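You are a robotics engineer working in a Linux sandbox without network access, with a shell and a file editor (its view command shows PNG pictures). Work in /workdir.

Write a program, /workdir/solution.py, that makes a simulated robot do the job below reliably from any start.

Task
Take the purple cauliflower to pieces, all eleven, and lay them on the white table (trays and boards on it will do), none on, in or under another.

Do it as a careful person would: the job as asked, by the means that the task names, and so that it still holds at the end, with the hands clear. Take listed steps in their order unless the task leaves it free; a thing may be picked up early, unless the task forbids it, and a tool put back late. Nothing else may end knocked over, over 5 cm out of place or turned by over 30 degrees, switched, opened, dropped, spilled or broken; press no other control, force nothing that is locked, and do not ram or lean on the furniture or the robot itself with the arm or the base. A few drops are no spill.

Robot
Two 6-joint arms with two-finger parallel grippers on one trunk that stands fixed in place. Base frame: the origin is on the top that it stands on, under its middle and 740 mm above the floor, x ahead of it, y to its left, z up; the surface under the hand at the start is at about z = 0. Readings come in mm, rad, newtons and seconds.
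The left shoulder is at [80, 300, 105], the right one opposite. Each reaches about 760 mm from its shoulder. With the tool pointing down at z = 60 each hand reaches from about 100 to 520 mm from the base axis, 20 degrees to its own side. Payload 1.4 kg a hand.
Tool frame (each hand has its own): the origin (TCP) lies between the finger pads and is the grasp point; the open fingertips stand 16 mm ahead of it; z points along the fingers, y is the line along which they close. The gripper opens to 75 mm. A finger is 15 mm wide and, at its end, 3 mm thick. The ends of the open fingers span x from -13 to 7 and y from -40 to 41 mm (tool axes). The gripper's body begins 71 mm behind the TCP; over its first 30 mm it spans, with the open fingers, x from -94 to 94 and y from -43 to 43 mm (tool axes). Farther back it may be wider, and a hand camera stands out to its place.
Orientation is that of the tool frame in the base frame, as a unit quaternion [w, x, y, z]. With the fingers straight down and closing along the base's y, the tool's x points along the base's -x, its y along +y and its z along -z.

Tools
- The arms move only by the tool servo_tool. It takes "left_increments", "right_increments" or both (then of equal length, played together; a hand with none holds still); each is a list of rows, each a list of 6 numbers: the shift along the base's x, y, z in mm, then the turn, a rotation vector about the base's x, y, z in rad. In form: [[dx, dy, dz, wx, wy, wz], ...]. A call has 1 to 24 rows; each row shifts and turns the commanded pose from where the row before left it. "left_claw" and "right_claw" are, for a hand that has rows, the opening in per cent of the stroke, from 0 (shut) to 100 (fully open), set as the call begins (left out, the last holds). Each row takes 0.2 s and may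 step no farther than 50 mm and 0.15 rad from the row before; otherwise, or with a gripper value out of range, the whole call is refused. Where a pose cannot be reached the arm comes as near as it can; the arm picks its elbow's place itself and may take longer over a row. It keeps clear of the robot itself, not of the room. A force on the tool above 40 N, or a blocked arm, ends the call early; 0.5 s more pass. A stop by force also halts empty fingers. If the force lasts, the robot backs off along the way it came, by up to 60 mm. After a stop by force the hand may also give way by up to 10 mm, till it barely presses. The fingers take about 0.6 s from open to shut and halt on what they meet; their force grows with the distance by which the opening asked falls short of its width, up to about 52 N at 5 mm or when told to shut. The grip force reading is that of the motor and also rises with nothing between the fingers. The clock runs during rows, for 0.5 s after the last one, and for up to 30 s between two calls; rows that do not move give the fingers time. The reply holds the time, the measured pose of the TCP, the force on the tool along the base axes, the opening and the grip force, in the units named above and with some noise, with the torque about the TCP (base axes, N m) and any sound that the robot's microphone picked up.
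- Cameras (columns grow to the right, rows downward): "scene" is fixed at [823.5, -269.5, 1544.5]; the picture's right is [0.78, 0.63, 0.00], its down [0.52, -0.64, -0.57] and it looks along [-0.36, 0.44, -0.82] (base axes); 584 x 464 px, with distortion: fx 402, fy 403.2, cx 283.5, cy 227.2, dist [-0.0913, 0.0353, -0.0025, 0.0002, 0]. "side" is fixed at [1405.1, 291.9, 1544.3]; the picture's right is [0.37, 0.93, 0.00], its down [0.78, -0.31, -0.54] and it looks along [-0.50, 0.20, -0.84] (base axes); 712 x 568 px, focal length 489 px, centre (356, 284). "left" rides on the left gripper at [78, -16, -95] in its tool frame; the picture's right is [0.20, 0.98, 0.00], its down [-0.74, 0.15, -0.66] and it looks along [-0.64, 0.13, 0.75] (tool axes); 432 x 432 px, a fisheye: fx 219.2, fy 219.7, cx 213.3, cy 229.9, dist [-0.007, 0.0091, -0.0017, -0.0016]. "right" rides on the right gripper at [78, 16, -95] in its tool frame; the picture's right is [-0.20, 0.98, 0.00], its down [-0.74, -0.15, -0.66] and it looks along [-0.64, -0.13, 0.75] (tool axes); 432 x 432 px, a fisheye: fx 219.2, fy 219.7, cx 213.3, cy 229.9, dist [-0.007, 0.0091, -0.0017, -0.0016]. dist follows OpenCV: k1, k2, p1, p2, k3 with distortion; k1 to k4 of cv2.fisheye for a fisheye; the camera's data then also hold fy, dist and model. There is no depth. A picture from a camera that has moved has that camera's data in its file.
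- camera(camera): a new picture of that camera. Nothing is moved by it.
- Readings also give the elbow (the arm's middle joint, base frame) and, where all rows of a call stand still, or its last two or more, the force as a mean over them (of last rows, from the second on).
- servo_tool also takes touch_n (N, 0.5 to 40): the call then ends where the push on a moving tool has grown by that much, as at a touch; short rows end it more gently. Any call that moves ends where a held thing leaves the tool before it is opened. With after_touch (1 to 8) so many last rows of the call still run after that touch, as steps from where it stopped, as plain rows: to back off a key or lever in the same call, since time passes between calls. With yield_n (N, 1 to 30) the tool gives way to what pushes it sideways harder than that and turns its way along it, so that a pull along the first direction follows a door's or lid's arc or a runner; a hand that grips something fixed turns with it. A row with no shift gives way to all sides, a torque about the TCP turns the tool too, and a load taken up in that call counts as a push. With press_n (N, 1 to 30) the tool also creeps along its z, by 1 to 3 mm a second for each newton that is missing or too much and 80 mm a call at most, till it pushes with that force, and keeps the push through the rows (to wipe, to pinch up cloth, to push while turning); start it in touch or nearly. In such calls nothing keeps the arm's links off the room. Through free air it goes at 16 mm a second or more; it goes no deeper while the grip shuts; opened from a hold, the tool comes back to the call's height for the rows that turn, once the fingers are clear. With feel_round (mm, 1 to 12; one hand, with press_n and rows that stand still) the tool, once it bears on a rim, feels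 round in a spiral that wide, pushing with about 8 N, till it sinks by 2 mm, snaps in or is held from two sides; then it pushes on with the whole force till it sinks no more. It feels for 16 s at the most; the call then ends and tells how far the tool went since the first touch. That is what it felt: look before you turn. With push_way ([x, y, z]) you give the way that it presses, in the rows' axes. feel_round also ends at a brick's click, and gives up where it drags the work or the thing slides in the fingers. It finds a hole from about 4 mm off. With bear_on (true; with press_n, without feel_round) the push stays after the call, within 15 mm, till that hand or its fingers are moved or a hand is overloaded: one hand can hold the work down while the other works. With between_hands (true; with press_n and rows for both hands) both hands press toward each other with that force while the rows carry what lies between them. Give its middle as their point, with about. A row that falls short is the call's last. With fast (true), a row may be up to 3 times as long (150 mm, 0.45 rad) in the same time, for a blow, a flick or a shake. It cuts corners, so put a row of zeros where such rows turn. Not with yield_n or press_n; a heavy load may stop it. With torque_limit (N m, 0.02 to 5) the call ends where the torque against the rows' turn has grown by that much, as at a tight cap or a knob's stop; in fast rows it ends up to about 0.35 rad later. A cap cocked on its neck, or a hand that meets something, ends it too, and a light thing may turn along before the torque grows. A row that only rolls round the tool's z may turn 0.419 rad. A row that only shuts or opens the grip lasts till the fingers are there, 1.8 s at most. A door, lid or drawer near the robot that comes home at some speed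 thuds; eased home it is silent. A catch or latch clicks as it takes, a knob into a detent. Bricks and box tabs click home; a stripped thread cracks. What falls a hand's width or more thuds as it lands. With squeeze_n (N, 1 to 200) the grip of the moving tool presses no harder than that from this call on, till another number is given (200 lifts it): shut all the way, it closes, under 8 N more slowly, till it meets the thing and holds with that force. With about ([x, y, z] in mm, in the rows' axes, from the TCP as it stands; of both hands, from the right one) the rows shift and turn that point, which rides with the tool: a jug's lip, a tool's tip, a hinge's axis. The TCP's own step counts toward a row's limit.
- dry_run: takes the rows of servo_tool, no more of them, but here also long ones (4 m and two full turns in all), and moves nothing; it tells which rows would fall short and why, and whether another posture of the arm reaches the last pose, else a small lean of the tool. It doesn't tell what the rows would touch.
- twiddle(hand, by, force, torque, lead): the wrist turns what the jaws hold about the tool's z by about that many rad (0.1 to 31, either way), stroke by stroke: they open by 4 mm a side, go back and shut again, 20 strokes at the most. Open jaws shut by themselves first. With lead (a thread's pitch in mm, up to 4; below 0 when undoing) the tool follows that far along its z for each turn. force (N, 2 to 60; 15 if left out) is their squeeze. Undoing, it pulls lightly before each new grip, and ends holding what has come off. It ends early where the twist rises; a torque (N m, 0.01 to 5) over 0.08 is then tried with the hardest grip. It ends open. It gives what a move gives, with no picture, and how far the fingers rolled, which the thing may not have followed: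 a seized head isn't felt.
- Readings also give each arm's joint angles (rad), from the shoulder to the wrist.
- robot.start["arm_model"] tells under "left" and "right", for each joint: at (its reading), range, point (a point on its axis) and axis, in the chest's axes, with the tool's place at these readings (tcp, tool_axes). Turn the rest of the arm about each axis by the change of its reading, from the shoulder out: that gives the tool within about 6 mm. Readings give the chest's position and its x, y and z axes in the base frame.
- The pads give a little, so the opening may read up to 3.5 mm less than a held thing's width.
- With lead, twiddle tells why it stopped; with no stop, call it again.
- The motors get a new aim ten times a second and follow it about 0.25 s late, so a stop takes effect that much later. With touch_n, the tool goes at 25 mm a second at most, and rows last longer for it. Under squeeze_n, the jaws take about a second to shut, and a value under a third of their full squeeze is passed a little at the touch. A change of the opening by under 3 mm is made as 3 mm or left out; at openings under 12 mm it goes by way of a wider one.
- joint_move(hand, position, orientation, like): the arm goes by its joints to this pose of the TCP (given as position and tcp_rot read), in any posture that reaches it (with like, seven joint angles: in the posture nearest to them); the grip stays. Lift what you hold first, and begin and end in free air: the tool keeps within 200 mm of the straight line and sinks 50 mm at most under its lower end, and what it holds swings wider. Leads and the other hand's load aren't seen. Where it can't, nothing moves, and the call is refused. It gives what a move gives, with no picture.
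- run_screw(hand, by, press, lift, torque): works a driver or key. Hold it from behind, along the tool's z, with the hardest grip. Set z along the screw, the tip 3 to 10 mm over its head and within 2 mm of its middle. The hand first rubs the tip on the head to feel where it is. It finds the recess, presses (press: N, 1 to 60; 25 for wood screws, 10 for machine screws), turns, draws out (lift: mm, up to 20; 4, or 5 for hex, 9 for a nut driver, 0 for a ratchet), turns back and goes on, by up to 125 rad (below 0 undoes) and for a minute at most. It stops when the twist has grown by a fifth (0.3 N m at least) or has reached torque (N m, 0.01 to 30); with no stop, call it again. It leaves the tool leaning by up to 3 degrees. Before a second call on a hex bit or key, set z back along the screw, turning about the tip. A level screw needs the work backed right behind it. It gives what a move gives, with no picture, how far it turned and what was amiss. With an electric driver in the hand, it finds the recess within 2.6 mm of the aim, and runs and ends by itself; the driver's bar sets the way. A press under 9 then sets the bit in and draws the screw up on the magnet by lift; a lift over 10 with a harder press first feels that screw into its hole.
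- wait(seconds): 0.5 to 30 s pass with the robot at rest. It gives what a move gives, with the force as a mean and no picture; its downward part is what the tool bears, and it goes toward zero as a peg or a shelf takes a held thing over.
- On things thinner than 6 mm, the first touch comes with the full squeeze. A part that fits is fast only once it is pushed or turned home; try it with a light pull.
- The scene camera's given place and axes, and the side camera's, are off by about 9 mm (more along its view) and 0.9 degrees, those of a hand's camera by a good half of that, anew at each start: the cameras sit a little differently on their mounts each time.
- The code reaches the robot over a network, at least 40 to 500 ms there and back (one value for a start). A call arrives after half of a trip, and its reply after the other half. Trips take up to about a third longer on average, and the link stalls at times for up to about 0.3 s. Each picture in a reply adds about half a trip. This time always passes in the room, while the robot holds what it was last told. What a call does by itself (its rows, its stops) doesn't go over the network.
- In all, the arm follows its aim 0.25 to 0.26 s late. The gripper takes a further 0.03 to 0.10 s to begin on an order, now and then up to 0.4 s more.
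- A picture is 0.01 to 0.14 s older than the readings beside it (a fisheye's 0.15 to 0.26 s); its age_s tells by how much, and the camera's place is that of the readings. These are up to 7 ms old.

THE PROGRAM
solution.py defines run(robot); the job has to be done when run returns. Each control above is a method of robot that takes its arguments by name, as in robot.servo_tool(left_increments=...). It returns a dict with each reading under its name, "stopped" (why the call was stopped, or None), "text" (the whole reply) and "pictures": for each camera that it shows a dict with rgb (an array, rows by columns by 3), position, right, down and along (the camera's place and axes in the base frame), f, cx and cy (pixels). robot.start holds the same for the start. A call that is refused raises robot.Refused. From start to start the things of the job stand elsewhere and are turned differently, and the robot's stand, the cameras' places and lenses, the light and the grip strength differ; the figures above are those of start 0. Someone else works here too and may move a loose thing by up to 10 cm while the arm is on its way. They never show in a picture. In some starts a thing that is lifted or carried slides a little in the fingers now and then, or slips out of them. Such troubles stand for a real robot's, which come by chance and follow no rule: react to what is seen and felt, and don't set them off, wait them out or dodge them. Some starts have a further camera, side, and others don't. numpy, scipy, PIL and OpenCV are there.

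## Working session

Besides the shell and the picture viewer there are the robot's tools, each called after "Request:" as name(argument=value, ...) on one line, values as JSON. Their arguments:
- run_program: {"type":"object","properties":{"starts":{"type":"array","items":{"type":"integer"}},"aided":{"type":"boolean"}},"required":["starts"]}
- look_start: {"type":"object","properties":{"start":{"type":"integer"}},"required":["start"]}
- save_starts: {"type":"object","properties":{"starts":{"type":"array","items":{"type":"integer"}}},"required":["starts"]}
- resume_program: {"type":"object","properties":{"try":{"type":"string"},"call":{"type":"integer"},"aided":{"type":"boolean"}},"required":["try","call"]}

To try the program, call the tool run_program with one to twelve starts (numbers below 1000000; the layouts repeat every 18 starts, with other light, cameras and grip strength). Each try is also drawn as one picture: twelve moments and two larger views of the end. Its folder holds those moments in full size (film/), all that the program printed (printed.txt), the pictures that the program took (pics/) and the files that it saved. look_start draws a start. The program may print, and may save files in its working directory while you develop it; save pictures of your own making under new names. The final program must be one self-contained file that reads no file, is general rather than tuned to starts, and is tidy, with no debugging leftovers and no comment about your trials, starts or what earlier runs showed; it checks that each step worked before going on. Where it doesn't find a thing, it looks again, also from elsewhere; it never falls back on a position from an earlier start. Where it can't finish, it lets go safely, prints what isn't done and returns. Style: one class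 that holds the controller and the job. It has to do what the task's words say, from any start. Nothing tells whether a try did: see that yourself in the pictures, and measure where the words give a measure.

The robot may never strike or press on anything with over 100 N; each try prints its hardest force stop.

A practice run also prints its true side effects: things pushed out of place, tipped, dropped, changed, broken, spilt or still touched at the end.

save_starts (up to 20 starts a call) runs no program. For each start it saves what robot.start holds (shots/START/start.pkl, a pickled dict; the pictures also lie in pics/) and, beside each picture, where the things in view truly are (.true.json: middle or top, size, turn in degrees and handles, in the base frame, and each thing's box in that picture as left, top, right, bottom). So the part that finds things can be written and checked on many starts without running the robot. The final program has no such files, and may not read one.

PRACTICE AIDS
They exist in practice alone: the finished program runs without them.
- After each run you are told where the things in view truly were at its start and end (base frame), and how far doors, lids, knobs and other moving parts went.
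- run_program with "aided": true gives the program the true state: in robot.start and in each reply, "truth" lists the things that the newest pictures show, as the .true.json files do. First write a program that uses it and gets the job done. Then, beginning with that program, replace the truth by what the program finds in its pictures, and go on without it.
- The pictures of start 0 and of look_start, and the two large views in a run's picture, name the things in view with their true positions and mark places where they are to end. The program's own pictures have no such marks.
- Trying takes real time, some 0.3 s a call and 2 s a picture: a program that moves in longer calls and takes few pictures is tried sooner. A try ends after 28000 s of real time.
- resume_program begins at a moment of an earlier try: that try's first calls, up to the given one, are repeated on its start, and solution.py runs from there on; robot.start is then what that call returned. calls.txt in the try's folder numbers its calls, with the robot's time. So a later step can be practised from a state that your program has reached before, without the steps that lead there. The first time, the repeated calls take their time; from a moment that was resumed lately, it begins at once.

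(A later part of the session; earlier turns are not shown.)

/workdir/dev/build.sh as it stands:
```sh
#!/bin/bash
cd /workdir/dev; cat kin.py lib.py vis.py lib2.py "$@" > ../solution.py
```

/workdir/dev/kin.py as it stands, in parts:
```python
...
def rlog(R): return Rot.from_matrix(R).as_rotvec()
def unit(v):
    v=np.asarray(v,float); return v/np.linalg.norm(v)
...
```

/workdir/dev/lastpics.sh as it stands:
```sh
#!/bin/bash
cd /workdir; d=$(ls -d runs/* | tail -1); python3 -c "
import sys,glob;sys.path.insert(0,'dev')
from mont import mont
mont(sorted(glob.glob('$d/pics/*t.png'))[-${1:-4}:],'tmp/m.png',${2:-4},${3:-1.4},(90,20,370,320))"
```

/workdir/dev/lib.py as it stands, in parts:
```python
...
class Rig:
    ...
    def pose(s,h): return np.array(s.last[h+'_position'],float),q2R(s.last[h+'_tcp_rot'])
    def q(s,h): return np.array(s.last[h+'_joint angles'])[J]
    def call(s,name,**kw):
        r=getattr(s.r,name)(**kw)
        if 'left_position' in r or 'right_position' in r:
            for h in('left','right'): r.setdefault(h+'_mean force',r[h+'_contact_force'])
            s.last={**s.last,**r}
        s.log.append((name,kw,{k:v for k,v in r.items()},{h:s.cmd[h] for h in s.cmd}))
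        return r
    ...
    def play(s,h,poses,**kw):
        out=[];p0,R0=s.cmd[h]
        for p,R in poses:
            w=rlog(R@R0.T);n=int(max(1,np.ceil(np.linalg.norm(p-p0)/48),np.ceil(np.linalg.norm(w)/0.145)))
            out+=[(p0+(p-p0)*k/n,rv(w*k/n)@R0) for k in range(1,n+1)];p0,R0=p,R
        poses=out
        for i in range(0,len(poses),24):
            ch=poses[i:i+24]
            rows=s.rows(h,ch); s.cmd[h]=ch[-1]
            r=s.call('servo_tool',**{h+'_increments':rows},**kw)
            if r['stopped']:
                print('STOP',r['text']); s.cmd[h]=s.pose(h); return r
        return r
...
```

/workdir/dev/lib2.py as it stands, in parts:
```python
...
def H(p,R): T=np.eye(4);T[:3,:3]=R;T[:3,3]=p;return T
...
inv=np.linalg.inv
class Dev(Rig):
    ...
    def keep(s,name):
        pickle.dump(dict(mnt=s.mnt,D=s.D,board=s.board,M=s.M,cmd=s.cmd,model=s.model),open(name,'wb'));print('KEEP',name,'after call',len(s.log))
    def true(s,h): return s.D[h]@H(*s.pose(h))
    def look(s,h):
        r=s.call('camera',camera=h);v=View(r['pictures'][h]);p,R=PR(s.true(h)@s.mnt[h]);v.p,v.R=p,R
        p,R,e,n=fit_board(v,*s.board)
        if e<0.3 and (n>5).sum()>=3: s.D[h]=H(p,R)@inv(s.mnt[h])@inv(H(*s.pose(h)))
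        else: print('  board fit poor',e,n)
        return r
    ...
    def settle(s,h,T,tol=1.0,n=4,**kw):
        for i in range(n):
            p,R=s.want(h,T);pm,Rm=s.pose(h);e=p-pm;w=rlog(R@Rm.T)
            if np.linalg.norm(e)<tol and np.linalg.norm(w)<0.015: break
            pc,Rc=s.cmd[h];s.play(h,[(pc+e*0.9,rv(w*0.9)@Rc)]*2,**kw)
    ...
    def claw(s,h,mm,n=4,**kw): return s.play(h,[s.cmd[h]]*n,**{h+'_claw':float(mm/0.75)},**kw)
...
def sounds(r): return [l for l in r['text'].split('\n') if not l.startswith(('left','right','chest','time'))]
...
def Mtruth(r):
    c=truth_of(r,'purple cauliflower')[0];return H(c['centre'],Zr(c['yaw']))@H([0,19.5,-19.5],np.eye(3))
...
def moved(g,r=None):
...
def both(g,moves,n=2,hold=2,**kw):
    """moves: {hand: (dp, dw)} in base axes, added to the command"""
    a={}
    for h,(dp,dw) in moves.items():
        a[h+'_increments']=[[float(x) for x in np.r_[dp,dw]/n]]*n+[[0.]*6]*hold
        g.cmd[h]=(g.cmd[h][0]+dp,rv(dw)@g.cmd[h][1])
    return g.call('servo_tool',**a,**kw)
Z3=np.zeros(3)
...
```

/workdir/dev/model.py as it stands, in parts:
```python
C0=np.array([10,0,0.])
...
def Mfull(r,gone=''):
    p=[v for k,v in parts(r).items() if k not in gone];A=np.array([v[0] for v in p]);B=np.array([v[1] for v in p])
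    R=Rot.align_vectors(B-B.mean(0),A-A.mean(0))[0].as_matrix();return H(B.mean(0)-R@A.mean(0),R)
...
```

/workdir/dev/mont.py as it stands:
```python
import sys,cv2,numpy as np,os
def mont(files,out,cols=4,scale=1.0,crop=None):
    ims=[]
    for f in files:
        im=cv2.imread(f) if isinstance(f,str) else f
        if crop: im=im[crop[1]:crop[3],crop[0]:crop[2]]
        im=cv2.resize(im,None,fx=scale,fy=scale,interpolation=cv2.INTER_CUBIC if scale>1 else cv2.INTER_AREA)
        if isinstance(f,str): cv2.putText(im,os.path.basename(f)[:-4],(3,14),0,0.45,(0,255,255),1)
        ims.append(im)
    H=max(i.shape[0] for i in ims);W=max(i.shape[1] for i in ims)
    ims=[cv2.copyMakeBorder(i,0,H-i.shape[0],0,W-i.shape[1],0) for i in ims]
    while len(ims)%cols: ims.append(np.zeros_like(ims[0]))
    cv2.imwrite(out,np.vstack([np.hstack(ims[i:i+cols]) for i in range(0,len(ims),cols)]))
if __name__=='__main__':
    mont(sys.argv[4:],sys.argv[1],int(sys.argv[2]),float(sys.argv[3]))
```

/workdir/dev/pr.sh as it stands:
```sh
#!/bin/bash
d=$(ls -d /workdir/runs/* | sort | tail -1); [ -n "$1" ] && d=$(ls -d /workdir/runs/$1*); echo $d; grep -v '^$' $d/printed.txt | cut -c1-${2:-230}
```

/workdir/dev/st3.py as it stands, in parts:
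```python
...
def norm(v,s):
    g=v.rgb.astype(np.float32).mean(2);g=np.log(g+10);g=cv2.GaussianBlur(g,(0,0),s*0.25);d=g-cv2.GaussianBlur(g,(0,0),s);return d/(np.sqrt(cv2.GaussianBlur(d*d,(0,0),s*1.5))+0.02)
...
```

```bash
cd /workdir; for r in 035 036 037 038 039 040 041; do dev/pr.sh $r 130 | grep -v -E '^(left|right|chest|time)' | tail -16; done; cat dev/e17.py dev/e18.py dev/e19.py | cut -c1-200
```

```text
[64.7 63.3] 
[64.7 63.3] 
[66.9 65.6] 
[67.8 66.5] 
  board fit poor 0.06489170811892829 [16  0  0 23]
edge [65.5 64.2]
KEEP /workdir/dev/s2_over2.pkl after call 53
0 [ 69.4 -12.2  42.7] [-1.1 -0.3  0.7] [-5.2  2.   9.2] 
1 [ 69.5 -12.4  39.2] [-0.8 -0.4  0.9] [-5.8  1.7 10. ] 
2 [ 70.1 -12.6  37.1] [-0.  -0.2  2.3] [-6.1  2.5  9.8] 
3 [ 70.  -12.4  36.5] [-0.2 -0.8  4.7] [-5.2  3.7 11.6] 
4 [ 70.2 -12.   35.2] [ 0.5 -1.6  9.3] [-4.2  3.6 12.8] 
5 [ 70.2 -11.5  34.7] [ 0.7 -2.5 12.2] [-6.1  3.3 15.3] 
   core [  2. -19.  18.] 117.0 0 10 odd: [([64, -198, 14], 179.0, 47)]
6 [ 70.7 -11.3  35. ] [ 1.4 -2.7 16.4] [-5.3  3.4 15.5] stops so far: 1 stopped in row 4 (right hand): the arm was blocked (hand o
   core [  2. -19.  18.] 117.0 0 10 odd: [([64, -198, 14], 179.0, 47)]
/workdir/runs/036_start12
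Traceback (most recent call last):
  File "solution.py", line 317, in run
    g.tgo(h,back(G,95),right_claw=100);g.look(h);g.settle(h,back(G,95),n=2);g.look(h);g.settle(h,back(G,95),n=2)
    ~~~~~^^^^^^^^^^^^^^^^^^^^^^^^^^^^^
  File "solution.py", line 225, in tgo
    def tgo(s,h,T,**kw): return s.jgo(h,*s.want(h,T),**kw)
                                ~~~~~^^^^^^^^^^^^^^^^^^^^^
  File "solution.py", line 82, in jgo
    if e>1: raise RuntimeError('unreachable %s %s %s'%(h,p,e))
            ^^^^^^^^^^^^^^^^^^^^^^^^^^^^^^^^^^^^^^^^^^^^^^^^^^
RuntimeError: unreachable right [392.9 -80.6 128. ] 19.976269582197208
/workdir/runs/037_start12
  board fit poor 0.07718787381564365 [ 0  8  4 26]
 right t 17.1 inM [-33.  -31.   20.3] z [-0.2, -0.0, -0.98] y [-0.0, -1.0, 0.0] F [ 1.  -0.6  0. ] M [0.0, -0.04, -0.01] gap 74.9 
KEEP /workdir/dev/s12_J.pkl after call 17
sq 10 p [-34 -30  19] Ft [ 0  0 -2] Mt [-0.05, 0.16, 0.01] g24.7/10 | F 0 M 0.03 g74.9 
sq 16 p [-34 -30  19] Ft [-1  0 -3] Mt [-0.04, 0.17, -0.03] g24.3/14 | F 0 M 0.03 g74.9 
sq 22 p [-34 -30  19] Ft [-1  0 -3] Mt [-0.04, 0.17, -0.0] g23.9/21 | F 0 M 0.03 g74.9 
sq 28 p [-34 -30  19] Ft [-1  0 -3] Mt [-0.01, 0.09, 0.03] g23.9/26 | F 0 M 0.05 g74.9 
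sq 34 p [-34 -30  19] Ft [-1  0 -3] Mt [-0.06, 0.15, -0.01] g23.6/32 | F 0 M 0.02 g74.9 
sq 42 p [-34 -30  19] Ft [-1  0 -3] Mt [-0.03, 0.2, -0.01] g23.6/32 | F 0 M 0.03 g74.9 
sq 60 p [-34 -30  19] Ft [-1  0 -3] Mt [-0.0, 0.07, -0.02] g23.6/54 | F 0 M 0.02 g74.9 
  board fit poor 0.08202095873174703 [ 0 10  1 26]
   core [  4. -26.  20.] -149.0 1 10 odd: []
 right t 32.7 inM [-36.9  -9.   18.5] z [-0.18, 0.07, -0.98] y [-0.37, -0.93, 0.01] F [-0.3  0.1  3. ] M [-0.03, -0.07, 0.02] gap 
5 [ 68.8 -10.   29.9] [ 0.5 -1.1  8.5] [-1.8  1.1 -1.4] 
   core [  0. -21.  18.] 117.0 3 10 odd: [([66, -202, 10], 179.0, 47)]
6 [68.6 -9.8 29.1] [ 1.8 -1.7  9.7] [-1.5  0.7 -1. ] 
7 [68.4 -8.6 26.8] [ 1.2 -1.9 12.2] [-1.7  0.7 -1.7] 
8 [68.  -8.3 26.5] [ 2.6 -2.  15.6] [-2.9  0.7  0.6] 
9 [67.6 -7.6 26. ] [ 2.9 -2.2 17.9] [-3.2  1.   0.6] 
10 [67.5 -6.8 24.5] [ 3.5 -2.5 20.9] [-3.6  1.3  1.4] 
11 [67.6 -6.2 23.5] [ 4.2 -2.7 23.1] [-4.4  1.   1.9] 
   core [  0. -21.  18.] 120.0 5 10 odd: [([66, -202, 10], 179.0, 47)]
12 [67.4 -5.6 23. ] [ 5.1 -3.5 26.3] [-4.7  0.7  2.3] 
13 [68.4 -4.9 21.7] [ 5.9 -4.3 28.3] [-5.3  0.9  2.5] 
14 [68.3 -4.5 20.9] [ 6.1 -4.9 31.7] [-6.2  0.8  3.5] 
15 [67.3 -3.7 20.9] [ 7.5 -4.5 34.4] [-4.7  0.3  1.4] 
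16 [65.2 -2.4 26.6] [ 8.1 -5.3 38.7] [-4.7 -0.   2.1] stops so far: 1, the hardest at 50 N stopped in row 4 (left hand): the force
  board fit poor 0.05640549930734955 [14  0 26  4]
   core [  0. -24.  16.] 125.0 4 10 odd: [([66, -202, 10], 179.0, 47)]
3 [ 73.  -12.   42.7] [ 1.5 -1.3 12.6] [-1.9  1.4  4. ] 
   core [  1. -20.  20.] 125.0 1 10 odd: [([19, -163, 14], 179.0, 47)]
4 [ 73.1 -11.4  42.4] [ 1.9 -2.2 17.6] [-3.2  1.4  5.2] 
5 [ 73.2 -10.7  41.8] [ 1.9 -2.7 21.3] [-4.3  1.6  7. ] 
6 [ 73.7 -10.2  41. ] [ 2.2 -3.1 23.6] [-4.8  1.5  7.9] 
7 [75.  -9.7 38.6] [ 3.  -3.4 26. ] [-6.1  1.6  9.8] 
   core [  4. -21.  22.] 127.0 5 10 odd: [([19, -163, 14], 179.0, 47)]
8 [77.3 -9.2 34.6] [ 3.1 -4.7 26.3] [-8.   2.4 11.3] 
9 [79.8 -8.6 30.3] [ 4.2 -4.2 26.6] [-6.7  2.4 11.9] 
10 [80.5 -8.2 29.6] [ 6.2 -4.  29.1] [-5.7  2.6 10.5] 
11 [81.8 -7.6 28.5] [ 6.9 -4.6 31.6] [-6.   2.3 10.2] 
   core [  9. -23.  26.] 130.0 15 10 odd: [([19, -163, 14], 179.0, 47)]
12 [82.  -7.4 28.1] [ 8.  -4.7 34.8] [-6.   2.7 10.8] 
13 [81.7 -7.1 27.5] [ 8.1 -5.1 38.1] [-6.1  1.7 11.3] 
  board fit poor 0.08051066477221215 [19  0  0  5]
   core [ 10. -24.  26.] 131.0 15 10 odd: [([19, -163, 14], 179.0, 47)]
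/workdir/runs/040_start2
[ 0.2 -1.7  0.7] [-1.  -0.5  0.2] [ 15.7  13.9 130.6  41.9  32.8  72.3] ['K', 'A', 'B', 'C', 'D', 'E', 'F', 'G', 'H', 'I', 'J']
[ 78.5 -26.  152.8   0.7 107.  -78.6] 0.0047940028383291955
 left t 97.3 inM [ 67.5 -15.3  20.4] z [-0.97, 0.01, -0.25] y [-0.25, 0.0, 0.97] F [-0.1  0.7  0.6] M [0.02, 0.03, -0.02] gap 54.6
grip p [ 69 -16  17] Ft [ 0  1 -1] Mt [-0.07, -0.08, -0.11] g25.4/25 | F 3 M 0.05 g21.2 
KEEP /workdir/dev/s2_A.pkl after call 28
0 [ 73. -22.  18.] [-4.   0.7  0.8] [ 2.9  0.5 -2.4] 25.4 24.6 21.2 
1 [ 78. -20.  22.] [-7.5  0.6  0.5] [ 6.2  0.7 -2.4] 25.4 24.8 21.2 
2 [ 81. -18.  25.] [-9.7 -0.   0.7] [ 8.8  1.2 -2.4] 25.4 24.6 21.2 
3 [ 85. -16.  28.] [-14.6  -0.7   0.8] [13.2  1.4 -2.2] 25.4 24.3 21.0 
4 [ 89. -15.  32.] [-18.9  -0.6   0.7] [17.7  1.7 -1.9] 25.2 24.3 20.8 
5 [108. -20.  -3.] [-1.8  0.1 -1.7] [0.9 1.  0.4] 25.2 23.0 0.0 stopped in row 4 (right hand): the held thing left the tool; the c
10 [121.  -8.  15.] [-2.2  0.  -1.7] [ 1.4  1.1 -0.4] 25.0 22.4 0.0 
11 [126.  -8.  13.] [-2.4  0.  -1.8] [ 2.   1.  -0.3] 25.0 22.4 0.0 
12 [131.  -7.  12.] [-2.5 -0.  -2.1] [1.6 0.7 0. ] 25.0 22.4 0.0 
13 [135.  -8.  11.] [-2.2  0.1 -2.1] [2.8 0.5 0.9] 25.0 22.9 0.0 
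14 [140.  -9.   8.] [-2.2 -0.1 -2.7] [4.1 0.6 1.3] 25.0 22.7 0.0 
15 [144.  -9.   7.] [-2.4 -0.2 -2.5] [4.6 0.4 1.4] 25.0 23.2 0.0 
16 [148.  -8.   5.] [-2.6  0.1 -2.8] [5.  0.2 2.2] 25.0 22.4 0.0 
17 [153.  -8.   5.] [-2.1 -0.3 -3.1] [ 5.8 -0.   2.7] 25.0 22.3 0.0 
18 [159.  -9.   5.] [-2.4 -0.6 -3. ] [6.1 0.  3.2] 25.0 23.0 0.0 
19 [163.  -9.   6.] [-2.6 -0.3 -2.9] [ 6.6 -0.3  3.8] 25.0 22.6 0.0 
20 [168.  -7.   7.] [-2.3 -0.2 -2.9] [ 7.4 -0.1  4.1] 25.0 22.5 0.0 
21 [173.  -8.   7.] [-2.5 -0.4 -3.1] [ 7.9 -0.4  4.9] 25.0 23.3 0.0 
22 [178.  -7.   8.] [-2.6 -0.1 -3.1] [ 8.3 -0.5  5.2] 25.0 22.8 0.0 
23 [183.  -8.   8.] [-2.7 -0.2 -2.6] [10.5 -0.4  5.7] 25.0 22.4 0.0 
24 [188.  -7.   9.] [-2.4 -0.2 -3. ] [10.5 -0.1  6.2] 25.0 22.8 0.0 
25 [193.  -7.   9.] [-2.2  0.2 -2.8] [11.2  0.1  6.5] 25.0 22.7 0.0 
def run(robot):
    g=Dev(robot,'/workdir/dev/s2_B.pkl');M=g.M;h='left';o='right'
    r=g.claw(h,0,5,squeeze_n=55);short(g,'hard',r,h,o)
    R0=g.pose(h)[1];u=-R0[:,2];Ro=g.pose(o)[1]
    for k in range(22):
        r=both(g,{h:(Z3,u*0.05)});short(g,'tw %3.0f'%np.degrees(rlog(g.pose(h)[1]@R0.T)@u),r,h,o)
        if k%3==2: moved(g,g.call('camera',camera=h))
        if r['stopped'] or r[h+'_finger_gap']<8 or 'pop' in r['text']: break
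    moved(g,g.look(h))
    print('\n'*2500)
def run(robot):
    g=Dev(robot,'/workdir/dev/s2_noB.pkl');h='left';o='right'
    g.line(h,[330,300,130])
    M0=H(g.board[0]+[0,0,6],g.board[1])@H([-20.6,37.4,0],np.eye(3));W=M0@H([94,-70,0],Zr(10))
    g.line(o,g.cmd[o][0]+[0,0,12])
    for k in range(4):
        r=g.call('camera',camera=o);M=Mtruth(r)
        T=W@inv(M);T[2,3]=0;p,R=PR(T@H(*g.cmd[o]));g.line(o,p,R,step=15,hold=2)
    g.line(o,g.cmd[o][0]-[0,0,20],hold=2)
    r=g.call('camera',camera=o);M=g.M=Mtruth(r);print((inv(M0)@M)[:3,3],truth_of(r,'purple cauliflower')[0],np.degrees(g.q(o)))
    def G_(t):
        for y in(1,-1):
            G=tipG(M,t,[0,0,-1],[y,0,0]);q,e=g.arm[h].ik(*PR(G),g.arm[h].at)
            if e<1: return G
    G=G_([72,-13,33])
    g.tgo(h,back(G,60),left_claw=0);g.look(h);g.settle(h,back(G,60),n=2)
    g.shift(h,back(G,60),back(G,12),5,hold=2);g.look(h);g.settle(h,back(G,12))
    g.keep('/workdir/dev/s2_over.pkl')
    for k in range(26):
        r=both(g,{h:(np.array([0,0,-4.]),Z3),o:(np.array([0,0,-1.5*(k>3)]),Z3)})
        print(k,(inv(M)@g.true(h)@[2,0,16,1])[:3],M[:3,:3].T@r[h+'_mean force'],M[:3,:3].T@r[o+'_mean force'],' '.join(sounds(r))[:50])
        if k%4==3: moved(g,g.call('camera',camera=h))
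        if r['stopped'] or 'pop' in r['text'] or r[h+'_mean force'][2]>35: break
    moved(g,g.look(h))
    print('\n'*2500)
def run(robot):
    g=Dev(robot);h='right';M=g.M
    g.line(h,[380,-280,170])
    R=frame([-0.2,0,-1],[0,-1,0])
    G=M@H([-33,-31,21],R)
    g.tgo(h,back(G,95),right_claw=100);g.look(h);g.settle(h,back(G,95),n=2);g.look(h);g.settle(h,back(G,95),n=2)
    g.shift(h,back(G,95),back(G,35),6,hold=2);g.look(h);g.settle(h,back(G,35))
    g.shift(h,back(G,35),G,4,hold=2);g.look(h);g.settle(h,G);g.inM(h)
    g.keep('/workdir/dev/s12_J.pkl')
    for f in(10,16,22,28,34,42,60):
        r=g.claw(h,0,6,squeeze_n=f);short(g,'sq %d'%f,r,h,'left')
        if 'pop' in r['text']: break
    r=g.look(h);moved(g,r);g.M=Mtruth(r);g.inM(h)
    print('\n'*2500)
```

```bash
cd /workdir; cat dev/e10.py dev/e11.py dev/e16.py | cut -c1-220; dev/pr.sh 023 200 | grep -v -E '^(left|right|chest|time)' | tail -24; ls runs/023_start2; sed -n 80,92p runs/023_start2/calls.txt | cut -c1-200
```

```text
def run(robot):
    g=Dev(robot,'/workdir/dev/s2_hold.pkl');M=g.M=Mtruth(robot.start)
    h='left'
    G=M@H([66,-39,54],frame([-1,0.25,-1],[0,-1,0]))
    g.line(h,[330,200,150])
    approach(g,h,G,0,steps=5)
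    g.look(h);g.inM(h);g.look('right')
    g.keep('/workdir/dev/s2_pry.pkl')
    for mm in(13,17,21,25,30,36):
        r=g.claw(h,mm,4);brief(g,'open %d'%mm,r)
        r2=g.look(h);moved(g,r2)
        if 'pop' in r['text']: break
    print('\n'*2500)
def probe(g,h,name,pt,d,y):
    M=g.M
    R=frame(d,y);G=M@H(np.array(pt,float)-R@[2,0,16],R)
    a=g.arm[h]
    if a.ik(*PR(G),g.q(h))[1]>1:
        R=frame(d,-np.array(y));G=M@H(np.array(pt,float)-R@[2,0,16],R)
    g.tgo(h,back(G,30),**{h+'_claw':0});g.look(h);g.settle(h,back(G,30),n=2)
    g.shift(h,back(G,30),back(G,10),3,hold=2);g.look(h);g.settle(h,back(G,10),n=2)
    u=G[:3,2];n=0
    for k in range(16):
        r=both(g,{h:(u*5,Z3)});n+=1
        F=np.linalg.norm(r[h+'_mean force'])
        tip=(inv(M)@g.true(h)@[2,0,16,1])[:3]
        print(name,k,tip,M[:3,:3].T@r[h+'_mean force'],' '.join(sounds(r)))
        if F>33 or r['stopped'] or 'pop' in r['text']: break
    g.cmd[h]=g.pose(h) if r['stopped'] else g.cmd[h]
    g.tline(h,back(G,35),hold=1);r=g.look(h);moved(g,r)
    if truth_of(r,'purple cauliflower'): g.M=Mtruth(r)
def run(robot):
    g=Dev(robot);M=g.M
    g.line('right',[300,-200,150])
    probe(g,'right','I',[-22,-20,62],[0,0,-1],[0,1,0])
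    probe(g,'right','E',[26,-55,60],[0,0,-1],[0,1,0])
    g.line('right',[300,-200,150])
    g.line('left',[300,200,150])
    probe(g,'left','B',[60,-20,60],[0,0,-1],[0,-1,0])
    print('\n'*2500)
def run(robot):
    g=Dev(robot,'/workdir/dev/s2_pry.pkl');M=g.M;h='left'
    u=-g.true(h)[:3,2]
    both(g,{h:(u*10,Z3)});g.look(h)
    tip=lambda:(inv(M)@g.true(h)@[2,0,16,1])[:3]
    for k in range(3):
        e=61-np.linalg.norm(tip()-C0);both(g,{h:(u*e,Z3)})
    g.look(h);print(tip(),np.linalg.norm(tip()-C0))
    c=None
    for mm in(20,23,26,29,32,35):
        r=g.claw(h,mm,3,**{});print(mm,r['left_finger_gap'],r['left_gripper_force'],sounds(r))
        if mm-r['left_finger_gap']>0.5: c=r['left_finger_gap'];break
    g.look(h);print(tip(),np.linalg.norm(tip()-C0))
    for ex in np.arange(2,8,0.5):
        g.claw(h,c-2.5,2);r=g.claw(h,c+ex,3);print('cmd',c+ex,r['left_finger_gap'],r['left_gripper_force'],tip(),'r %.1f'%np.linalg.norm(tip()-C0),sounds(r))
        if 'pop' in r['text']: break
    moved(g,g.look(h))
    print('\n'*2500)
out | l p[ 74.2 -20.2  68.5] F[-0.  0. -1.] M[-0.01, -0.03, -0.07] g31.6/27 | r p[-48.3 -14.5  18.6] F[-1. -0.  3.] M[-0.12, -0.1, -0.06] g21.2/41 
out | l p[ 81.2 -20.   76.4] F[-1.  0. -1.] M[0.0, 0.05, -0.04] g31.6/28 | r p[-48.2 -14.6  18.6] F[-1.  1.  2.] M[-0.09, -0.01, -0.02] g21.2/40 
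out | l p[ 92.5 -19.6  79.2] F[-0.  1. -2.] M[-0.0, 0.01, -0.02] g31.6/27 | r p[-48.  -14.6  18.6] F[-1.  0.  2.] M[-0.14, -0.04, -0.01] g21.2/40 
  board fit poor 0.0811648025406385 [11  0  0 40]
STOP time: 67.0
stopped in row 5 (left hand): the force on the tool changed by as much as was asked; the commanded pose now lies on the row's line, as far along as the tool got
stopped in row 5 (left hand): the force on the tool changed by as much as was asked; the commanded pose now lies on the row's line, as far along as the tool got
[{'name': 'purple floret', 'centre': [169.0, 35.0, 33.0], 'size': [46.0, 38.0, 35.0], 'yaw': 119.0, 'tilt': 4, 'foot_top_z': [14.0, 53.0]}, {'name': 'purple floret', 'centre': [340.0, 188.0, 27.0], 's
   core [  0. -19.  20.] 119.0 4 10 odd: [([113, -243, 14], 179.0, 47)]
KEEP /workdir/dev/s2_noB.pkl after call 14
[ 48.2 -23.  153.6   9.7  70.   79.5] 0.03611827537326874
above left t 79.6 inM [ 66.3 -20.5  58. ] z [-0.66, 0.2, -0.73] y [0.74, -0.01, -0.67] F [ 0.6 -0.9  1.1] M [0.05, 0.03, 0.01] gap 7.2 gf 0.2
down left t 80.7 inM [ 66.5 -20.3  53.6] z [-0.65, 0.2, -0.74] y [0.75, -0.01, -0.66] F [ 1.   0.8 -0.2] M [0.05, -0.01, 0.01] gap 7.2 gf 0.2
down left t 81.9 inM [ 63.6 -20.8  51.5] z [-0.65, 0.2, -0.74] y [0.75, -0.01, -0.66] F [ 1.3  0.4 -0.3] M [0.02, -0.02, -0.02] gap 7.2 gf 0.0
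down left t 83.1 inM [ 60.4 -21.5  49.8] z [-0.65, 0.2, -0.73] y [0.75, -0.01, -0.66] F [ 0.9 -0.3  0.3] M [0.02, -0.03, -0.05] gap 7.2 gf 0.1
 left t 83.1 inM [ 61. -21.  48.] z [-0.65, 0.19, -0.74] y [0.75, -0.02, -0.67] F [ 0.9 -0.3  0.3] M [0.02, -0.03, -0.05] gap 7.2 gf 0.1
KEEP /workdir/dev/s2_pry.pkl after call 28
open 13 | l p[ 60.7 -21.1  47.6] F[ 1. -0.  0.] M[0.04, -0.01, 0.0] g13.2/0 | r p[-50.   -9.3  16.7] F[-0.  0.  0.] M[-0.12, 0.02, 0.01] g21.2/41 
open 17 | l p[ 59.3 -21.4  48.3] F[ 1. -0. -0.] M[0.04, 0.0, -0.05] g17.2/0 | r p[-50.   -9.3  16.8] F[-0.  0.  0.] M[-0.1, -0.04, -0.04] g21.2/41 
open 21 | l p[ 58.1 -22.1  49.2] F[ 1.  0. -0.] M[-0.03, 0.04, 0.01] g21.2/0 | r p[-50.   -9.4  16.8] F[-1. -0. -0.] M[-0.09, -0.06, -0.04] g21.2/41 
open 25 | l p[ 57.5 -21.9  49.9] F[ 1. -0.  0.] M[0.03, -0.02, 0.06] g24.4/0 | r p[-50.   -9.4  16.8] F[-1. -0. -0.] M[-0.09, -0.0, -0.05] g21.2/41 
open 29 | l p[ 57.8 -22.2  49.4] F[-0.  0. -1.] M[-0.0, -0.09, 0.02] g25.0/0 | r p[-50.5 -10.3  16.4] F[ 1. -0.  0.] M[-0.14, 0.07, -0.12] g21.2/41 
open 33 | l p[ 55.5 -22.6  51.8] F[ 1.  0. -0.] M[-0.03, -0.01, 0.03] g33.0/0 | r p[-50.3 -10.3  16.5] F[ 0.  0. -0.] M[-0.05, -0.02, -0.03] g21.2/40 heard: pop
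   core [  1. -20.  18.] 119.0 1 10 odd: [([113, -243, 14], 179.0, 47), ([36, 76, 14], 102.0, 112)]
calls.txt
film
film.png
pics
printed.txt
solution.py
80 83.1 s servo_tool
81 83.1 s camera
82 83.2 s camera
83 84.8 s servo_tool
84 86.2 s servo_tool
85 87.5 s servo_tool
86 88.9 s servo_tool
87 95.1 s servo_tool
88 96.6 s servo_tool
89 96.8 s camera
```

```bash
cd /workdir; sed -i "s/print('STOP',r\['text'\]); s.cmd/print('STOP',str(r['stopped'])[:70]); s.cmd/" dev/lib.py; cat > dev/e22.py <<'E'
def run(robot):
    g=Dev(robot,'/workdir/dev/s2_A.pkl');h='left';o='right';M=g.M
    r=g.claw(h,0,6,squeeze_n=10);print(r[h+'_finger_gap'],r[h+'_gripper_force'])
    u=M[:3,:3]@unit([1,-0.03,0.05])
    for k in range(26):
        r=both(g,{h:(u*2.5,Z3),o:(-u*2.5,Z3)})
        print(k,(inv(M)@g.true(h))[:3,3].round(),(inv(M)@g.true(o))[:3,3].round(),M[:3,:3].T@r[h+'_mean force'],M[:3,:3].T@r[o+'_mean force'],r[h+'_finger_gap'],r[h+'_gripper_force'],r[o+'_finger_gap'],' '.join(sounds(r))[:70])
        if r['stopped'] or 'pop' in r['text']: break
    print('\n'*2500)
E
dev/build.sh model.py e22.py
```

```text
(no output)
```

Request:
resume_program(try="040_start2", call=96, aided=true)

```text
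start 2: the program ran to its end; ended at 120 s after 14 calls; force stops 0; side effects: floret p1 is still touched; floret p5 does not stay where it was left; floret p4 does not stay where it was left; floret p10 does not stay where it was left; cf core does not stay where it was left; picture: runs/043_start2/film.png
truly, at the start (base frame, mm): white table top [345.0, -31.0, 0.0], turned 90.0 degrees; purple cauliflower middle [202.0, -36.0, 31.0], turned 114.0 degrees; purple floret middle [177.0, 21.0, 30.0], turned 114.0 degrees; purple floret middle [183.0, 11.0, 55.0], turned 114.0 degrees; purple floret middle [193.0, -13.0, 71.0], turned 114.0 degrees; purple floret middle [213.0, 0.0, 56.0], turned 114.0 degrees; purple floret middle [228.0, 3.0, 32.0], turned 114.0 degrees; purple floret middle [210.0, -35.0, 67.0], turned 114.0 degrees; purple floret middle [234.0, -23.0, 38.0], turned 114.0 degrees; purple floret middle [213.0, -52.0, 55.0], turned 114.0 degrees; purple floret middle [231.0, -44.0, 35.0], turned 114.0 degrees; yellow parts board middle [210.0, -9.0, 6.0], turned -66.0 degrees; crank knob middle [305.0, -250.0, -222.0], turned 90.0 degrees; grinding ring middle [310.0, 195.0, -231.0], turned -90.0 degrees; green hopper middle [395.0, -140.0, -220.0], turned -90.0 degrees; bearing wheel middle [220.0, 195.0, -233.0], turned -90.0 degrees
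truly, at the end (base frame, mm): white table top [345.0, -31.0, 0.0], turned 90.0 degrees; purple cauliflower middle [228.0, 0.0, 67.0], turned 121.0 degrees; purple floret middle [199.0, 48.0, 94.0], turned 121.0 degrees; purple floret middle [340.0, 188.0, 27.0], turned 179.0 degrees; purple floret middle [227.0, 49.0, 93.0], turned 121.0 degrees; purple floret middle [225.0, 3.0, 114.0], turned 121.0 degrees; purple floret middle [241.0, 23.0, 104.0], turned 121.0 degrees; purple floret middle [251.0, 38.0, 81.0], turned 121.0 degrees; purple floret middle [242.0, -13.0, 98.0], turned 121.0 degrees; purple floret middle [260.0, 13.0, 75.0], turned 121.0 degrees; purple floret middle [244.0, -23.0, 79.0], turned 121.0 degrees; purple floret middle [257.0, -5.0, 62.0], turned 121.0 degrees; yellow parts board middle [210.0, -9.0, 6.0], turned -66.0 degrees; hopper lid middle [305.0, -85.0, -229.0], turned -90.0 degrees; crank middle [210.0, -166.0, -228.0], turned -90.0 degrees; blue parts board middle [305.0, -165.0, -244.0], turned -90.0 degrees
```

```bash
cd /workdir; dev/pr.sh
```

```text
/workdir/runs/043_start2
26.4 12.8
0 [ 70. -22.  16.] [-61. -10.  14.] [-1.9  0.3  0.7] [ 0.6  0.3 -2.5] 26.4 13.8 21.2 
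1 [ 72. -20.  17.] [-60.  -8.  15.] [-3.   0.5  0.7] [ 2.4  0.9 -2.7] 26.4 13.9 21.2 
2 [ 74. -20.  18.] [-60.  -8.  17.] [-4.4  0.3  0.1] [ 3.9  0.5 -2.6] 26.4 13.5 21.2 
3 [ 76. -19.  20.] [-58.  -6.  19.] [-5.9  0.3  0.7] [ 5.8  0.9 -2.6] 26.4 13.5 21.2 
4 [ 78. -19.  21.] [-57.  -6.  20.] [-7.7  0.2  0.4] [ 6.8  1.2 -2.4] 26.4 13.4 21.2 
5 [ 80. -19.  23.] [-56.  -6.  22.] [-9.   0.8  0.5] [ 8.4  0.9 -2.6] 26.4 13.7 21.2 
6 [ 81. -18.  24.] [-55.  -5.  24.] [-10.7   0.4   0.4] [ 9.9  0.7 -2.5] 26.4 13.6 21.2 
7 [ 83. -18.  26.] [-54.  -5.  26.] [-11.8   0.3   1.1] [10.9  0.7 -2. ] 26.4 13.7 21.2 
8 [ 85. -17.  27.] [-53.  -4.  28.] [-13.    0.1   0.4] [12.6  1.3 -2.3] 26.4 13.6 21.2 
9 [ 86. -16.  29.] [-53.  -3.  29.] [-15.5   0.2   0.7] [14.4  1.3 -2.1] 26.4 13.7 21.0 
10 [ 88. -16.  30.] [-52.  -3.  32.] [-17.    0.3   0.6] [16.6  1.2 -2. ] 26.4 12.9 21.0 
11 [ 89. -15.  31.] [-52.  -2.  32.] [-19.   -0.4   0.9] [18.4  1.5 -2. ] 26.4 13.7 20.8 
12 [104. -21.  -4.] [-81.  -8.  28.] [-6.6 -0.4 -0.8] [ 5.6  1.1 -0.8] 26.4 12.7 0.0 stopped in row 4 (right hand): the held thing left the tool; the comma
```

```bash
cd /workdir; cat > dev/e23.py <<'E'
def run(robot):
    g=Dev(robot,'/workdir/dev/s2_A.pkl');h='left';o='right'
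    up=np.array([20,0,60.])
    both(g,{h:(up,Z3),o:(up,Z3)},n=6)
    M0=Mfull(g.call('camera',camera=o),'B');G0=inv(M0)@H(*g.pose(o));print(np.degrees(g.q(o)),np.degrees(g.q(h)))
    g.claw(o,45,4);z=g.pose(o)[1][:,2]
    for k in range(3):
        M=Mfull(g.call('camera',camera=o),'B');print('head',(inv(M0)@M)[:3,3],np.degrees(rlog((inv(M0)@M)[:3,:3])))
        G=M@H([-1,0,-11 if k else -4],np.eye(3))@G0;g.D[o]=np.eye(4);g.settle(o,G,n=2);print((inv(M)@H(*g.pose(o)))[:3,3]-G0[:3,3],g.last['right_mean force'])
    r=g.claw(o,0,6,squeeze_n=48);print(r[o+'_finger_gap'],r[o+'_gripper_force'])
    M=g.M=Mfull(g.call('camera',camera=o),'B');print((inv(M)@H(*g.pose(o)))[:3,3]-G0[:3,3])
    g.keep('/workdir/dev/s2_A2.pkl')
    u=M[:3,:3]@unit([1,-0.03,0.08])
    for k in range(30):
        r=both(g,{h:(u*4,Z3),o:(-u*4,Z3)})
        print(k,(inv(M)@g.true(h))[:3,3].round(),M[:3,:3].T@r[h+'_mean force'],M[:3,:3].T@r[o+'_mean force'],r[h+'_finger_gap'],r[h+'_gripper_force'],r[o+'_finger_gap'],' '.join(sounds(r))[:70])
        if r['stopped'] or 'pop' in r['text']: break
    g.call('camera',camera=o)
    print('\n'*2500)
E
dev/build.sh model.py e23.py
```

```text
(no output)
```

Request:
resume_program(try="040_start2", call=96, aided=true)

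```text
start 2: the program ran to its end; ended at 126 s after 24 calls; force stops 0; side effects: floret p1 is still touched; floret p5 does not stay where it was left; floret p4 does not stay where it was left; floret p3 does not stay where it was left; floret p10 does not stay where it was left; cf core does not stay where it was left; picture: runs/044_start2/film.png
truly, at the start (base frame, mm): white table top [345.0, -31.0, 0.0], turned 90.0 degrees; purple cauliflower middle [202.0, -36.0, 31.0], turned 114.0 degrees; purple floret middle [177.0, 21.0, 30.0], turned 114.0 degrees; purple floret middle [183.0, 11.0, 55.0], turned 114.0 degrees; purple floret middle [193.0, -13.0, 71.0], turned 114.0 degrees; purple floret middle [213.0, 0.0, 56.0], turned 114.0 degrees; purple floret middle [228.0, 3.0, 32.0], turned 114.0 degrees; purple floret middle [210.0, -35.0, 67.0], turned 114.0 degrees; purple floret middle [234.0, -23.0, 38.0], turned 114.0 degrees; purple floret middle [213.0, -52.0, 55.0], turned 114.0 degrees; purple floret middle [231.0, -44.0, 35.0], turned 114.0 degrees; yellow parts board middle [210.0, -9.0, 6.0], turned -66.0 degrees; crank knob middle [305.0, -250.0, -222.0], turned 90.0 degrees; grinding ring middle [310.0, 195.0, -231.0], turned -90.0 degrees; green hopper middle [395.0, -140.0, -220.0], turned -90.0 degrees; bearing wheel middle [220.0, 195.0, -233.0], turned -90.0 degrees
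truly, at the end (base frame, mm): white table top [345.0, -31.0, 0.0], turned 90.0 degrees; purple cauliflower middle [250.0, 8.0, 126.0], turned 125.0 degrees; purple floret middle [217.0, 54.0, 151.0], turned 125.0 degrees; purple floret middle [340.0, 188.0, 27.0], turned 179.0 degrees; purple floret middle [245.0, 57.0, 151.0], turned 125.0 degrees; purple floret middle [243.0, 11.0, 172.0], turned 125.0 degrees; purple floret middle [259.0, 32.0, 163.0], turned 125.0 degrees; purple floret middle [270.0, 47.0, 141.0], turned 125.0 degrees; purple floret middle [263.0, -5.0, 158.0], turned 125.0 degrees; purple floret middle [280.0, 22.0, 135.0], turned 125.0 degrees; purple floret middle [266.0, -15.0, 139.0], turned 125.0 degrees; purple floret middle [279.0, 4.0, 123.0], turned 125.0 degrees; yellow parts board middle [210.0, -9.0, 6.0], turned -66.0 degrees; hopper lid middle [305.0, -85.0, -229.0], turned -90.0 degrees; crank middle [210.0, -166.0, -228.0], turned -90.0 degrees; catch drawer middle [235.0, 30.0, -222.0], turned -90.0 degrees
```

```bash
cd /workdir; dev/pr.sh; dev/lastpics.sh 4
```

```text
/workdir/runs/044_start2
[ 14.7  12.1 119.3  56.6  32.4  70.2] [ 67.7 -30.2 142.7  17.2  97.3 -83.1]
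head [  6.8   2.  -20.8] [-0.8 -4.5 -1.9]
[ 0.6 -2.8  2.7] [0.5, 0.4, 1.2]
head [  6.6   2.  -21.3] [-0.8 -4.6 -1.9]
[ -0.5  -1.1 -11.3] [0.0, -0.4, 1.1]
head [  6.9   2.2 -21.7] [-0.9 -5.2 -2.1]
[ -0.7  -0.3 -11.3] [0.2, 0.7, 0.6]
21.2 44.2
[ -0.8   1.1 -12.3]
KEEP /workdir/dev/s2_A2.pkl after call 13
0 [ 76. -18.  14.] [-3.1  0.7 -2.2] [2.8 0.2 0.2] 25.2 23.9 21.2 
1 [ 77. -16.  15.] [-5.8  0.8 -1.8] [ 4.9 -0.3 -0.4] 25.2 24.0 21.2 
2 [ 79. -15.  16.] [-7.5  1.1 -2. ] [ 6.8  0.2 -0.6] 25.2 24.0 21.2 
3 [ 81. -15.  19.] [-10.    1.2  -1.8] [ 9.1 -0.2 -0.7] 25.2 23.1 21.2 
4 [ 82. -14.  20.] [-12.1   0.6  -1.9] [11.   0.1 -1. ] 25.2 23.6 21.2 
5 [ 84. -13.  22.] [-15.    0.3  -2.2] [13.8  0.3 -0.4] 25.2 24.2 21.2 
6 [ 86. -12.  23.] [-17.2   0.6  -1.8] [16.3  0.6 -0.9] 25.2 23.6 21.2 
7 [ 88. -10.  25.] [-20.2   0.1  -1.5] [18.8  0.5 -0.5] 25.2 23.3 21.0 
8 [89. -9. 25.] [-22.5   0.1  -1.8] [21.2  0.5 -0.3] 25.2 23.8 20.8 
9 [111. -17.   9.] [-8.8 -0.5 -2.6] [ 7.5  0.7 -0.1] 25.2 23.2 0.0 stopped in row 4 (right hand): the held thing left the tool; the comma
```

```bash
cd /workdir; cat > dev/e24.py <<'E'
def run(robot):
    g=Dev(robot,'/workdir/dev/s2_pry.pkl');M=g.M;h='left';RR=RR_
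    u=-g.true(h)[:3,2]
    tip=lambda:(inv(M)@g.true(h)@[2,0,16,1])[:3]
    rad=lambda:np.linalg.norm(tip()-C0)
    for k in range(4): both(g,{h:(u*(RR-rad()),Z3)})
    c=None
    for mm in np.arange(RR*0.52-13,50,3):
        r=g.claw(h,mm,3)
        if mm-r['left_finger_gap']>0.9: c=r['left_finger_gap'];break
    print('contact',c,mm,tip(),rad())
    for ex in list(np.arange(1,7,0.5))+[8,10,14]:
        r=g.claw(h,c-2.5,2) if ex==1 else r
        if ex==1: both(g,{h:(u*(RR-rad()),Z3)});r=g.claw(h,c+1.5,3)
        F=u@r['left_mean force']
        r=both(g,{h:(-u*np.clip(3+ex*2.5-F,0,4)*1.3,Z3)})
        if ex>1: g.claw(h,c+ex-3.6,1);r=g.claw(h,c+ex,3)
        print('cmd %.1f gap %.1f ex %.1f'%(c+ex,r['left_finger_gap'],c+ex-r['left_finger_gap']),r['left_gripper_force'],tip(),'r %.1f push %.0f'%(rad(),u@r['left_mean force']),sounds(r))
        if 'pop' in r['text']: break
    moved(g,g.look(h))
    print('\n'*2500)
E
echo "RR_=68" > tmp/p.py; dev/build.sh model.py ../tmp/p.py e24.py
```

```text
(no output)
```

Request:
resume_program(try="023_start2", call=82, aided=true)

```text
start 2: the program ran to its end; ended at 122 s after 30 calls; force stops 0; side effects: cf core is still touched; floret p1 is still touched; floret p4 is still touched; picture: runs/045_start2/film.png
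truly, at the start (base frame, mm): white table top [345.0, -31.0, 0.0], turned 90.0 degrees; purple cauliflower middle [202.0, -36.0, 31.0], turned 114.0 degrees; purple floret middle [177.0, 21.0, 30.0], turned 114.0 degrees; purple floret middle [183.0, 11.0, 55.0], turned 114.0 degrees; purple floret middle [193.0, -13.0, 71.0], turned 114.0 degrees; purple floret middle [213.0, 0.0, 56.0], turned 114.0 degrees; purple floret middle [228.0, 3.0, 32.0], turned 114.0 degrees; purple floret middle [210.0, -35.0, 67.0], turned 114.0 degrees; purple floret middle [234.0, -23.0, 38.0], turned 114.0 degrees; purple floret middle [213.0, -52.0, 55.0], turned 114.0 degrees; purple floret middle [231.0, -44.0, 35.0], turned 114.0 degrees; yellow parts board middle [210.0, -9.0, 6.0], turned -66.0 degrees; crank knob middle [305.0, -250.0, -222.0], turned 90.0 degrees; grinding ring middle [310.0, 195.0, -231.0], turned -90.0 degrees; green hopper middle [395.0, -140.0, -220.0], turned -90.0 degrees; bearing wheel middle [220.0, 195.0, -233.0], turned -90.0 degrees
truly, at the end (base frame, mm): white table top [345.0, -31.0, 0.0], turned 90.0 degrees; purple cauliflower middle [199.0, -21.0, 32.0], turned 121.0 degrees; purple floret middle [168.0, 32.0, 30.0], turned 121.0 degrees; purple floret middle [340.0, 188.0, 27.0], turned 179.0 degrees; purple floret middle [195.0, 34.0, 33.0], turned 121.0 degrees; purple floret middle [184.0, -6.0, 78.0], turned 119.0 degrees; purple floret middle [206.0, 16.0, 56.0], turned 121.0 degrees; purple floret middle [221.0, 20.0, 32.0], turned 121.0 degrees; purple floret middle [207.0, -19.0, 67.0], turned 121.0 degrees; purple floret middle [230.0, -5.0, 38.0], turned 121.0 degrees; purple floret middle [212.0, -36.0, 55.0], turned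 121.0 degrees; purple floret middle [228.0, -26.0, 35.0], turned 121.0 degrees; yellow parts board middle [210.0, -9.0, 6.0], turned -66.0 degrees; catch drawer middle [235.0, 30.0, -222.0], turned -90.0 degrees; hopper lid middle [305.0, -85.0, -229.0], turned -90.0 degrees; crank middle [210.0, -166.0, -228.0], turned -90.0 degrees
```

```bash
cd /workdir; dev/pr.sh;  echo "RR_=47" > tmp/p.py; dev/build.sh model.py ../tmp/p.py e24.py
```

```text
/workdir/runs/045_start2
contact 35.2 37.36 [ 58.9 -16.8  46.5] 69.53142658344463
cmd 36.2 gap 35.6 ex 0.6 0.1 [ 58.7 -15.4  45.9] r 68.7 push 6 []
cmd 36.7 gap 33.6 ex 3.1 0.1 [ 56.6 -15.2  45.2] r 66.7 push 5 []
cmd 37.2 gap 33.6 ex 3.6 0.1 [ 56.2 -14.8  45. ] r 66.2 push 9 []
cmd 37.7 gap 34.0 ex 3.7 0.0 [ 56.1 -14.6  44.8] r 66.0 push 10 []
cmd 38.2 gap 34.0 ex 4.2 0.0 [ 55.8 -14.1  44.7] r 65.6 push 10 []
cmd 38.7 gap 38.8 ex -0.1 0.2 [ 50.  -13.1  46.5] r 62.8 push 8 ['heard: pop']
   core [ -2. -19.  18.] 121.0 0 10 odd: [([113, -243, 14], 179.0, 47), ([19, -13, 64], 119.0, 17)]
```

Request:
resume_program(try="023_start2", call=82, aided=true)

```text
start 2: the program ran to its end; ended at 160 s after 52 calls; force stops 1, the hardest at 45 N; side effects: cf core is still touched; picture: runs/046_start2/film.png
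truly, at the start (base frame, mm): white table top [345.0, -31.0, 0.0], turned 90.0 degrees; purple cauliflower middle [202.0, -36.0, 31.0], turned 114.0 degrees; purple floret middle [177.0, 21.0, 30.0], turned 114.0 degrees; purple floret middle [183.0, 11.0, 55.0], turned 114.0 degrees; purple floret middle [193.0, -13.0, 71.0], turned 114.0 degrees; purple floret middle [213.0, 0.0, 56.0], turned 114.0 degrees; purple floret middle [228.0, 3.0, 32.0], turned 114.0 degrees; purple floret middle [210.0, -35.0, 67.0], turned 114.0 degrees; purple floret middle [234.0, -23.0, 38.0], turned 114.0 degrees; purple floret middle [213.0, -52.0, 55.0], turned 114.0 degrees; purple floret middle [231.0, -44.0, 35.0], turned 114.0 degrees; yellow parts board middle [210.0, -9.0, 6.0], turned -66.0 degrees; crank knob middle [305.0, -250.0, -222.0], turned 90.0 degrees; grinding ring middle [310.0, 195.0, -231.0], turned -90.0 degrees; green hopper middle [395.0, -140.0, -220.0], turned -90.0 degrees; bearing wheel middle [220.0, 195.0, -233.0], turned -90.0 degrees
truly, at the end (base frame, mm): white table top [345.0, -31.0, 0.0], turned 90.0 degrees; purple cauliflower middle [206.0, -33.0, 31.0], turned 116.0 degrees; purple floret middle [179.0, 22.0, 30.0], turned 116.0 degrees; purple floret middle [340.0, 188.0, 27.0], turned 179.0 degrees; purple floret middle [206.0, 22.0, 33.0], turned 116.0 degrees; purple floret middle [196.0, -11.0, 71.0], turned 116.0 degrees; purple floret middle [217.0, 2.0, 57.0], turned 112.0 degrees; purple floret middle [231.0, 6.0, 32.0], turned 116.0 degrees; purple floret middle [214.0, -32.0, 67.0], turned 116.0 degrees; purple floret middle [237.0, -19.0, 38.0], turned 116.0 degrees; purple floret middle [218.0, -50.0, 55.0], turned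 116.0 degrees; purple floret middle [235.0, -41.0, 35.0], turned 116.0 degrees; yellow parts board middle [211.0, -11.0, 6.0], turned -66.0 degrees; hopper lid middle [305.0, -85.0, -229.0], turned -90.0 degrees; crank middle [210.0, -166.0, -228.0], turned -90.0 degrees; catch drawer middle [235.0, 30.0, -222.0], turned -90.0 degrees
```

```bash
cd /workdir; dev/pr.sh
```

```text
/workdir/runs/046_start2
contact 9.0 11.440000000000001 [ 43.6 -12.9  29.8] 46.65595963382887
cmd 10.0 gap 10.0 ex 0.0 0.0 [ 42.4 -13.5  30.5] r 46.5 push 10 []
cmd 10.5 gap 10.4 ex 0.1 0.0 [ 42.2 -13.7  30.5] r 46.4 push 8 []
cmd 11.0 gap 10.6 ex 0.4 0.1 [ 41.9 -14.   30.4] r 46.2 push 9 []
cmd 11.5 gap 11.0 ex 0.5 0.1 [ 41.5 -14.1  30.6] r 46.1 push 9 []
cmd 12.0 gap 11.2 ex 0.8 0.1 [ 41.2 -14.2  30.5] r 45.9 push 10 []
cmd 12.5 gap 11.2 ex 1.3 0.2 [ 40.7 -14.3  30. ] r 45.3 push 15 []
cmd 13.0 gap 11.4 ex 1.6 0.0 [ 40.2 -14.8  30. ] r 45.1 push 12 []
cmd 13.5 gap 11.6 ex 1.9 0.0 [ 39.8 -14.5  29.4] r 44.3 push 19 []
cmd 14.0 gap 11.6 ex 2.4 0.0 [ 39.3 -14.6  29.5] r 44.1 push 18 []
cmd 14.5 gap 11.6 ex 2.9 0.2 [ 38.8 -14.7  29.4] r 43.7 push 19 []
cmd 15.0 gap 11.8 ex 3.2 0.1 [ 38.5 -14.8  29.4] r 43.5 push 18 []
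cmd 15.5 gap 12.0 ex 3.5 0.1 [ 38.4 -14.8  29.7] r 43.7 push 19 []
cmd 17.0 gap 13.2 ex 3.8 0.1 [ 35.6 -14.7  27.1] r 40.0 push 25 []
cmd 19.0 gap 14.0 ex 5.0 0.2 [ 32.5 -15.1  26.3] r 37.7 push 27 []
STOP stopped in row 1 (left hand): the force on the tool passed its limit a
cmd 23.0 gap 16.4 ex 6.6 0.1 [ 26.  -13.9  31.5] r 38.0 push 37 ['heard: pop', 'stops so far: 1, the hardest at 45 N', 'stopped in row 1 (left hand): the force on the tool passed its limit at 45 N (the readings are from after the 
   core [-16. -19.  18.] 116.0 0 10 odd: [([113, -243, 14], 179.0, 47), ([10, -45, 44], 112.0, 2)]
```

```bash
cd /workdir; cat > dev/e25.py <<'E'
def run(robot):
    g=Dev(robot,'/workdir/dev/s2_pry.pkl');M=g.M;h='left';o='right'
    u=-g.true(h)[:3,2];X=M[:3,0]
    tip=lambda:(inv(g.M)@g.true(h)@[2,0,16,1])[:3]
    rad=lambda:np.linalg.norm(tip()-C0)
    for k in range(4): both(g,{h:(u*(70-rad()),Z3)})
    g.claw(h,31,4)
    def push(P):
        for k in range(12):
            F=u@g.last['left_mean force']
            if F>P-1.5: break
            r=both(g,{h:(-u*np.clip(P-F,0,4)*1.3,Z3),o:(X*np.clip(P-F,0,4)*1.0,Z3)})
            if 'pop' in r['text']: print('POP in push')
    c=31
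    for k in range(9):
        push(min(26,8+6*k));g.M=Mtruth(g.call('camera',camera=o));gap=g.last['left_finger_gap']
        c=gap+min(2.5+k*0.7,9);g.claw(h,c-3.6,1);r=g.claw(h,c,3)
        print('cmd %.1f gap %.1f ex %.1f'%(c,r['left_finger_gap'],c-r['left_finger_gap']),tip(),'r %.1f push %.0f'%(rad(),u@r['left_mean force']),M[:3,:3].T@r['left_mean force'],sounds(r))
        if 'pop' in r['text']: break
    moved(g,g.look(h))
    print('\n'*2500)
E
dev/build.sh model.py e25.py
```

```text
(no output)
```

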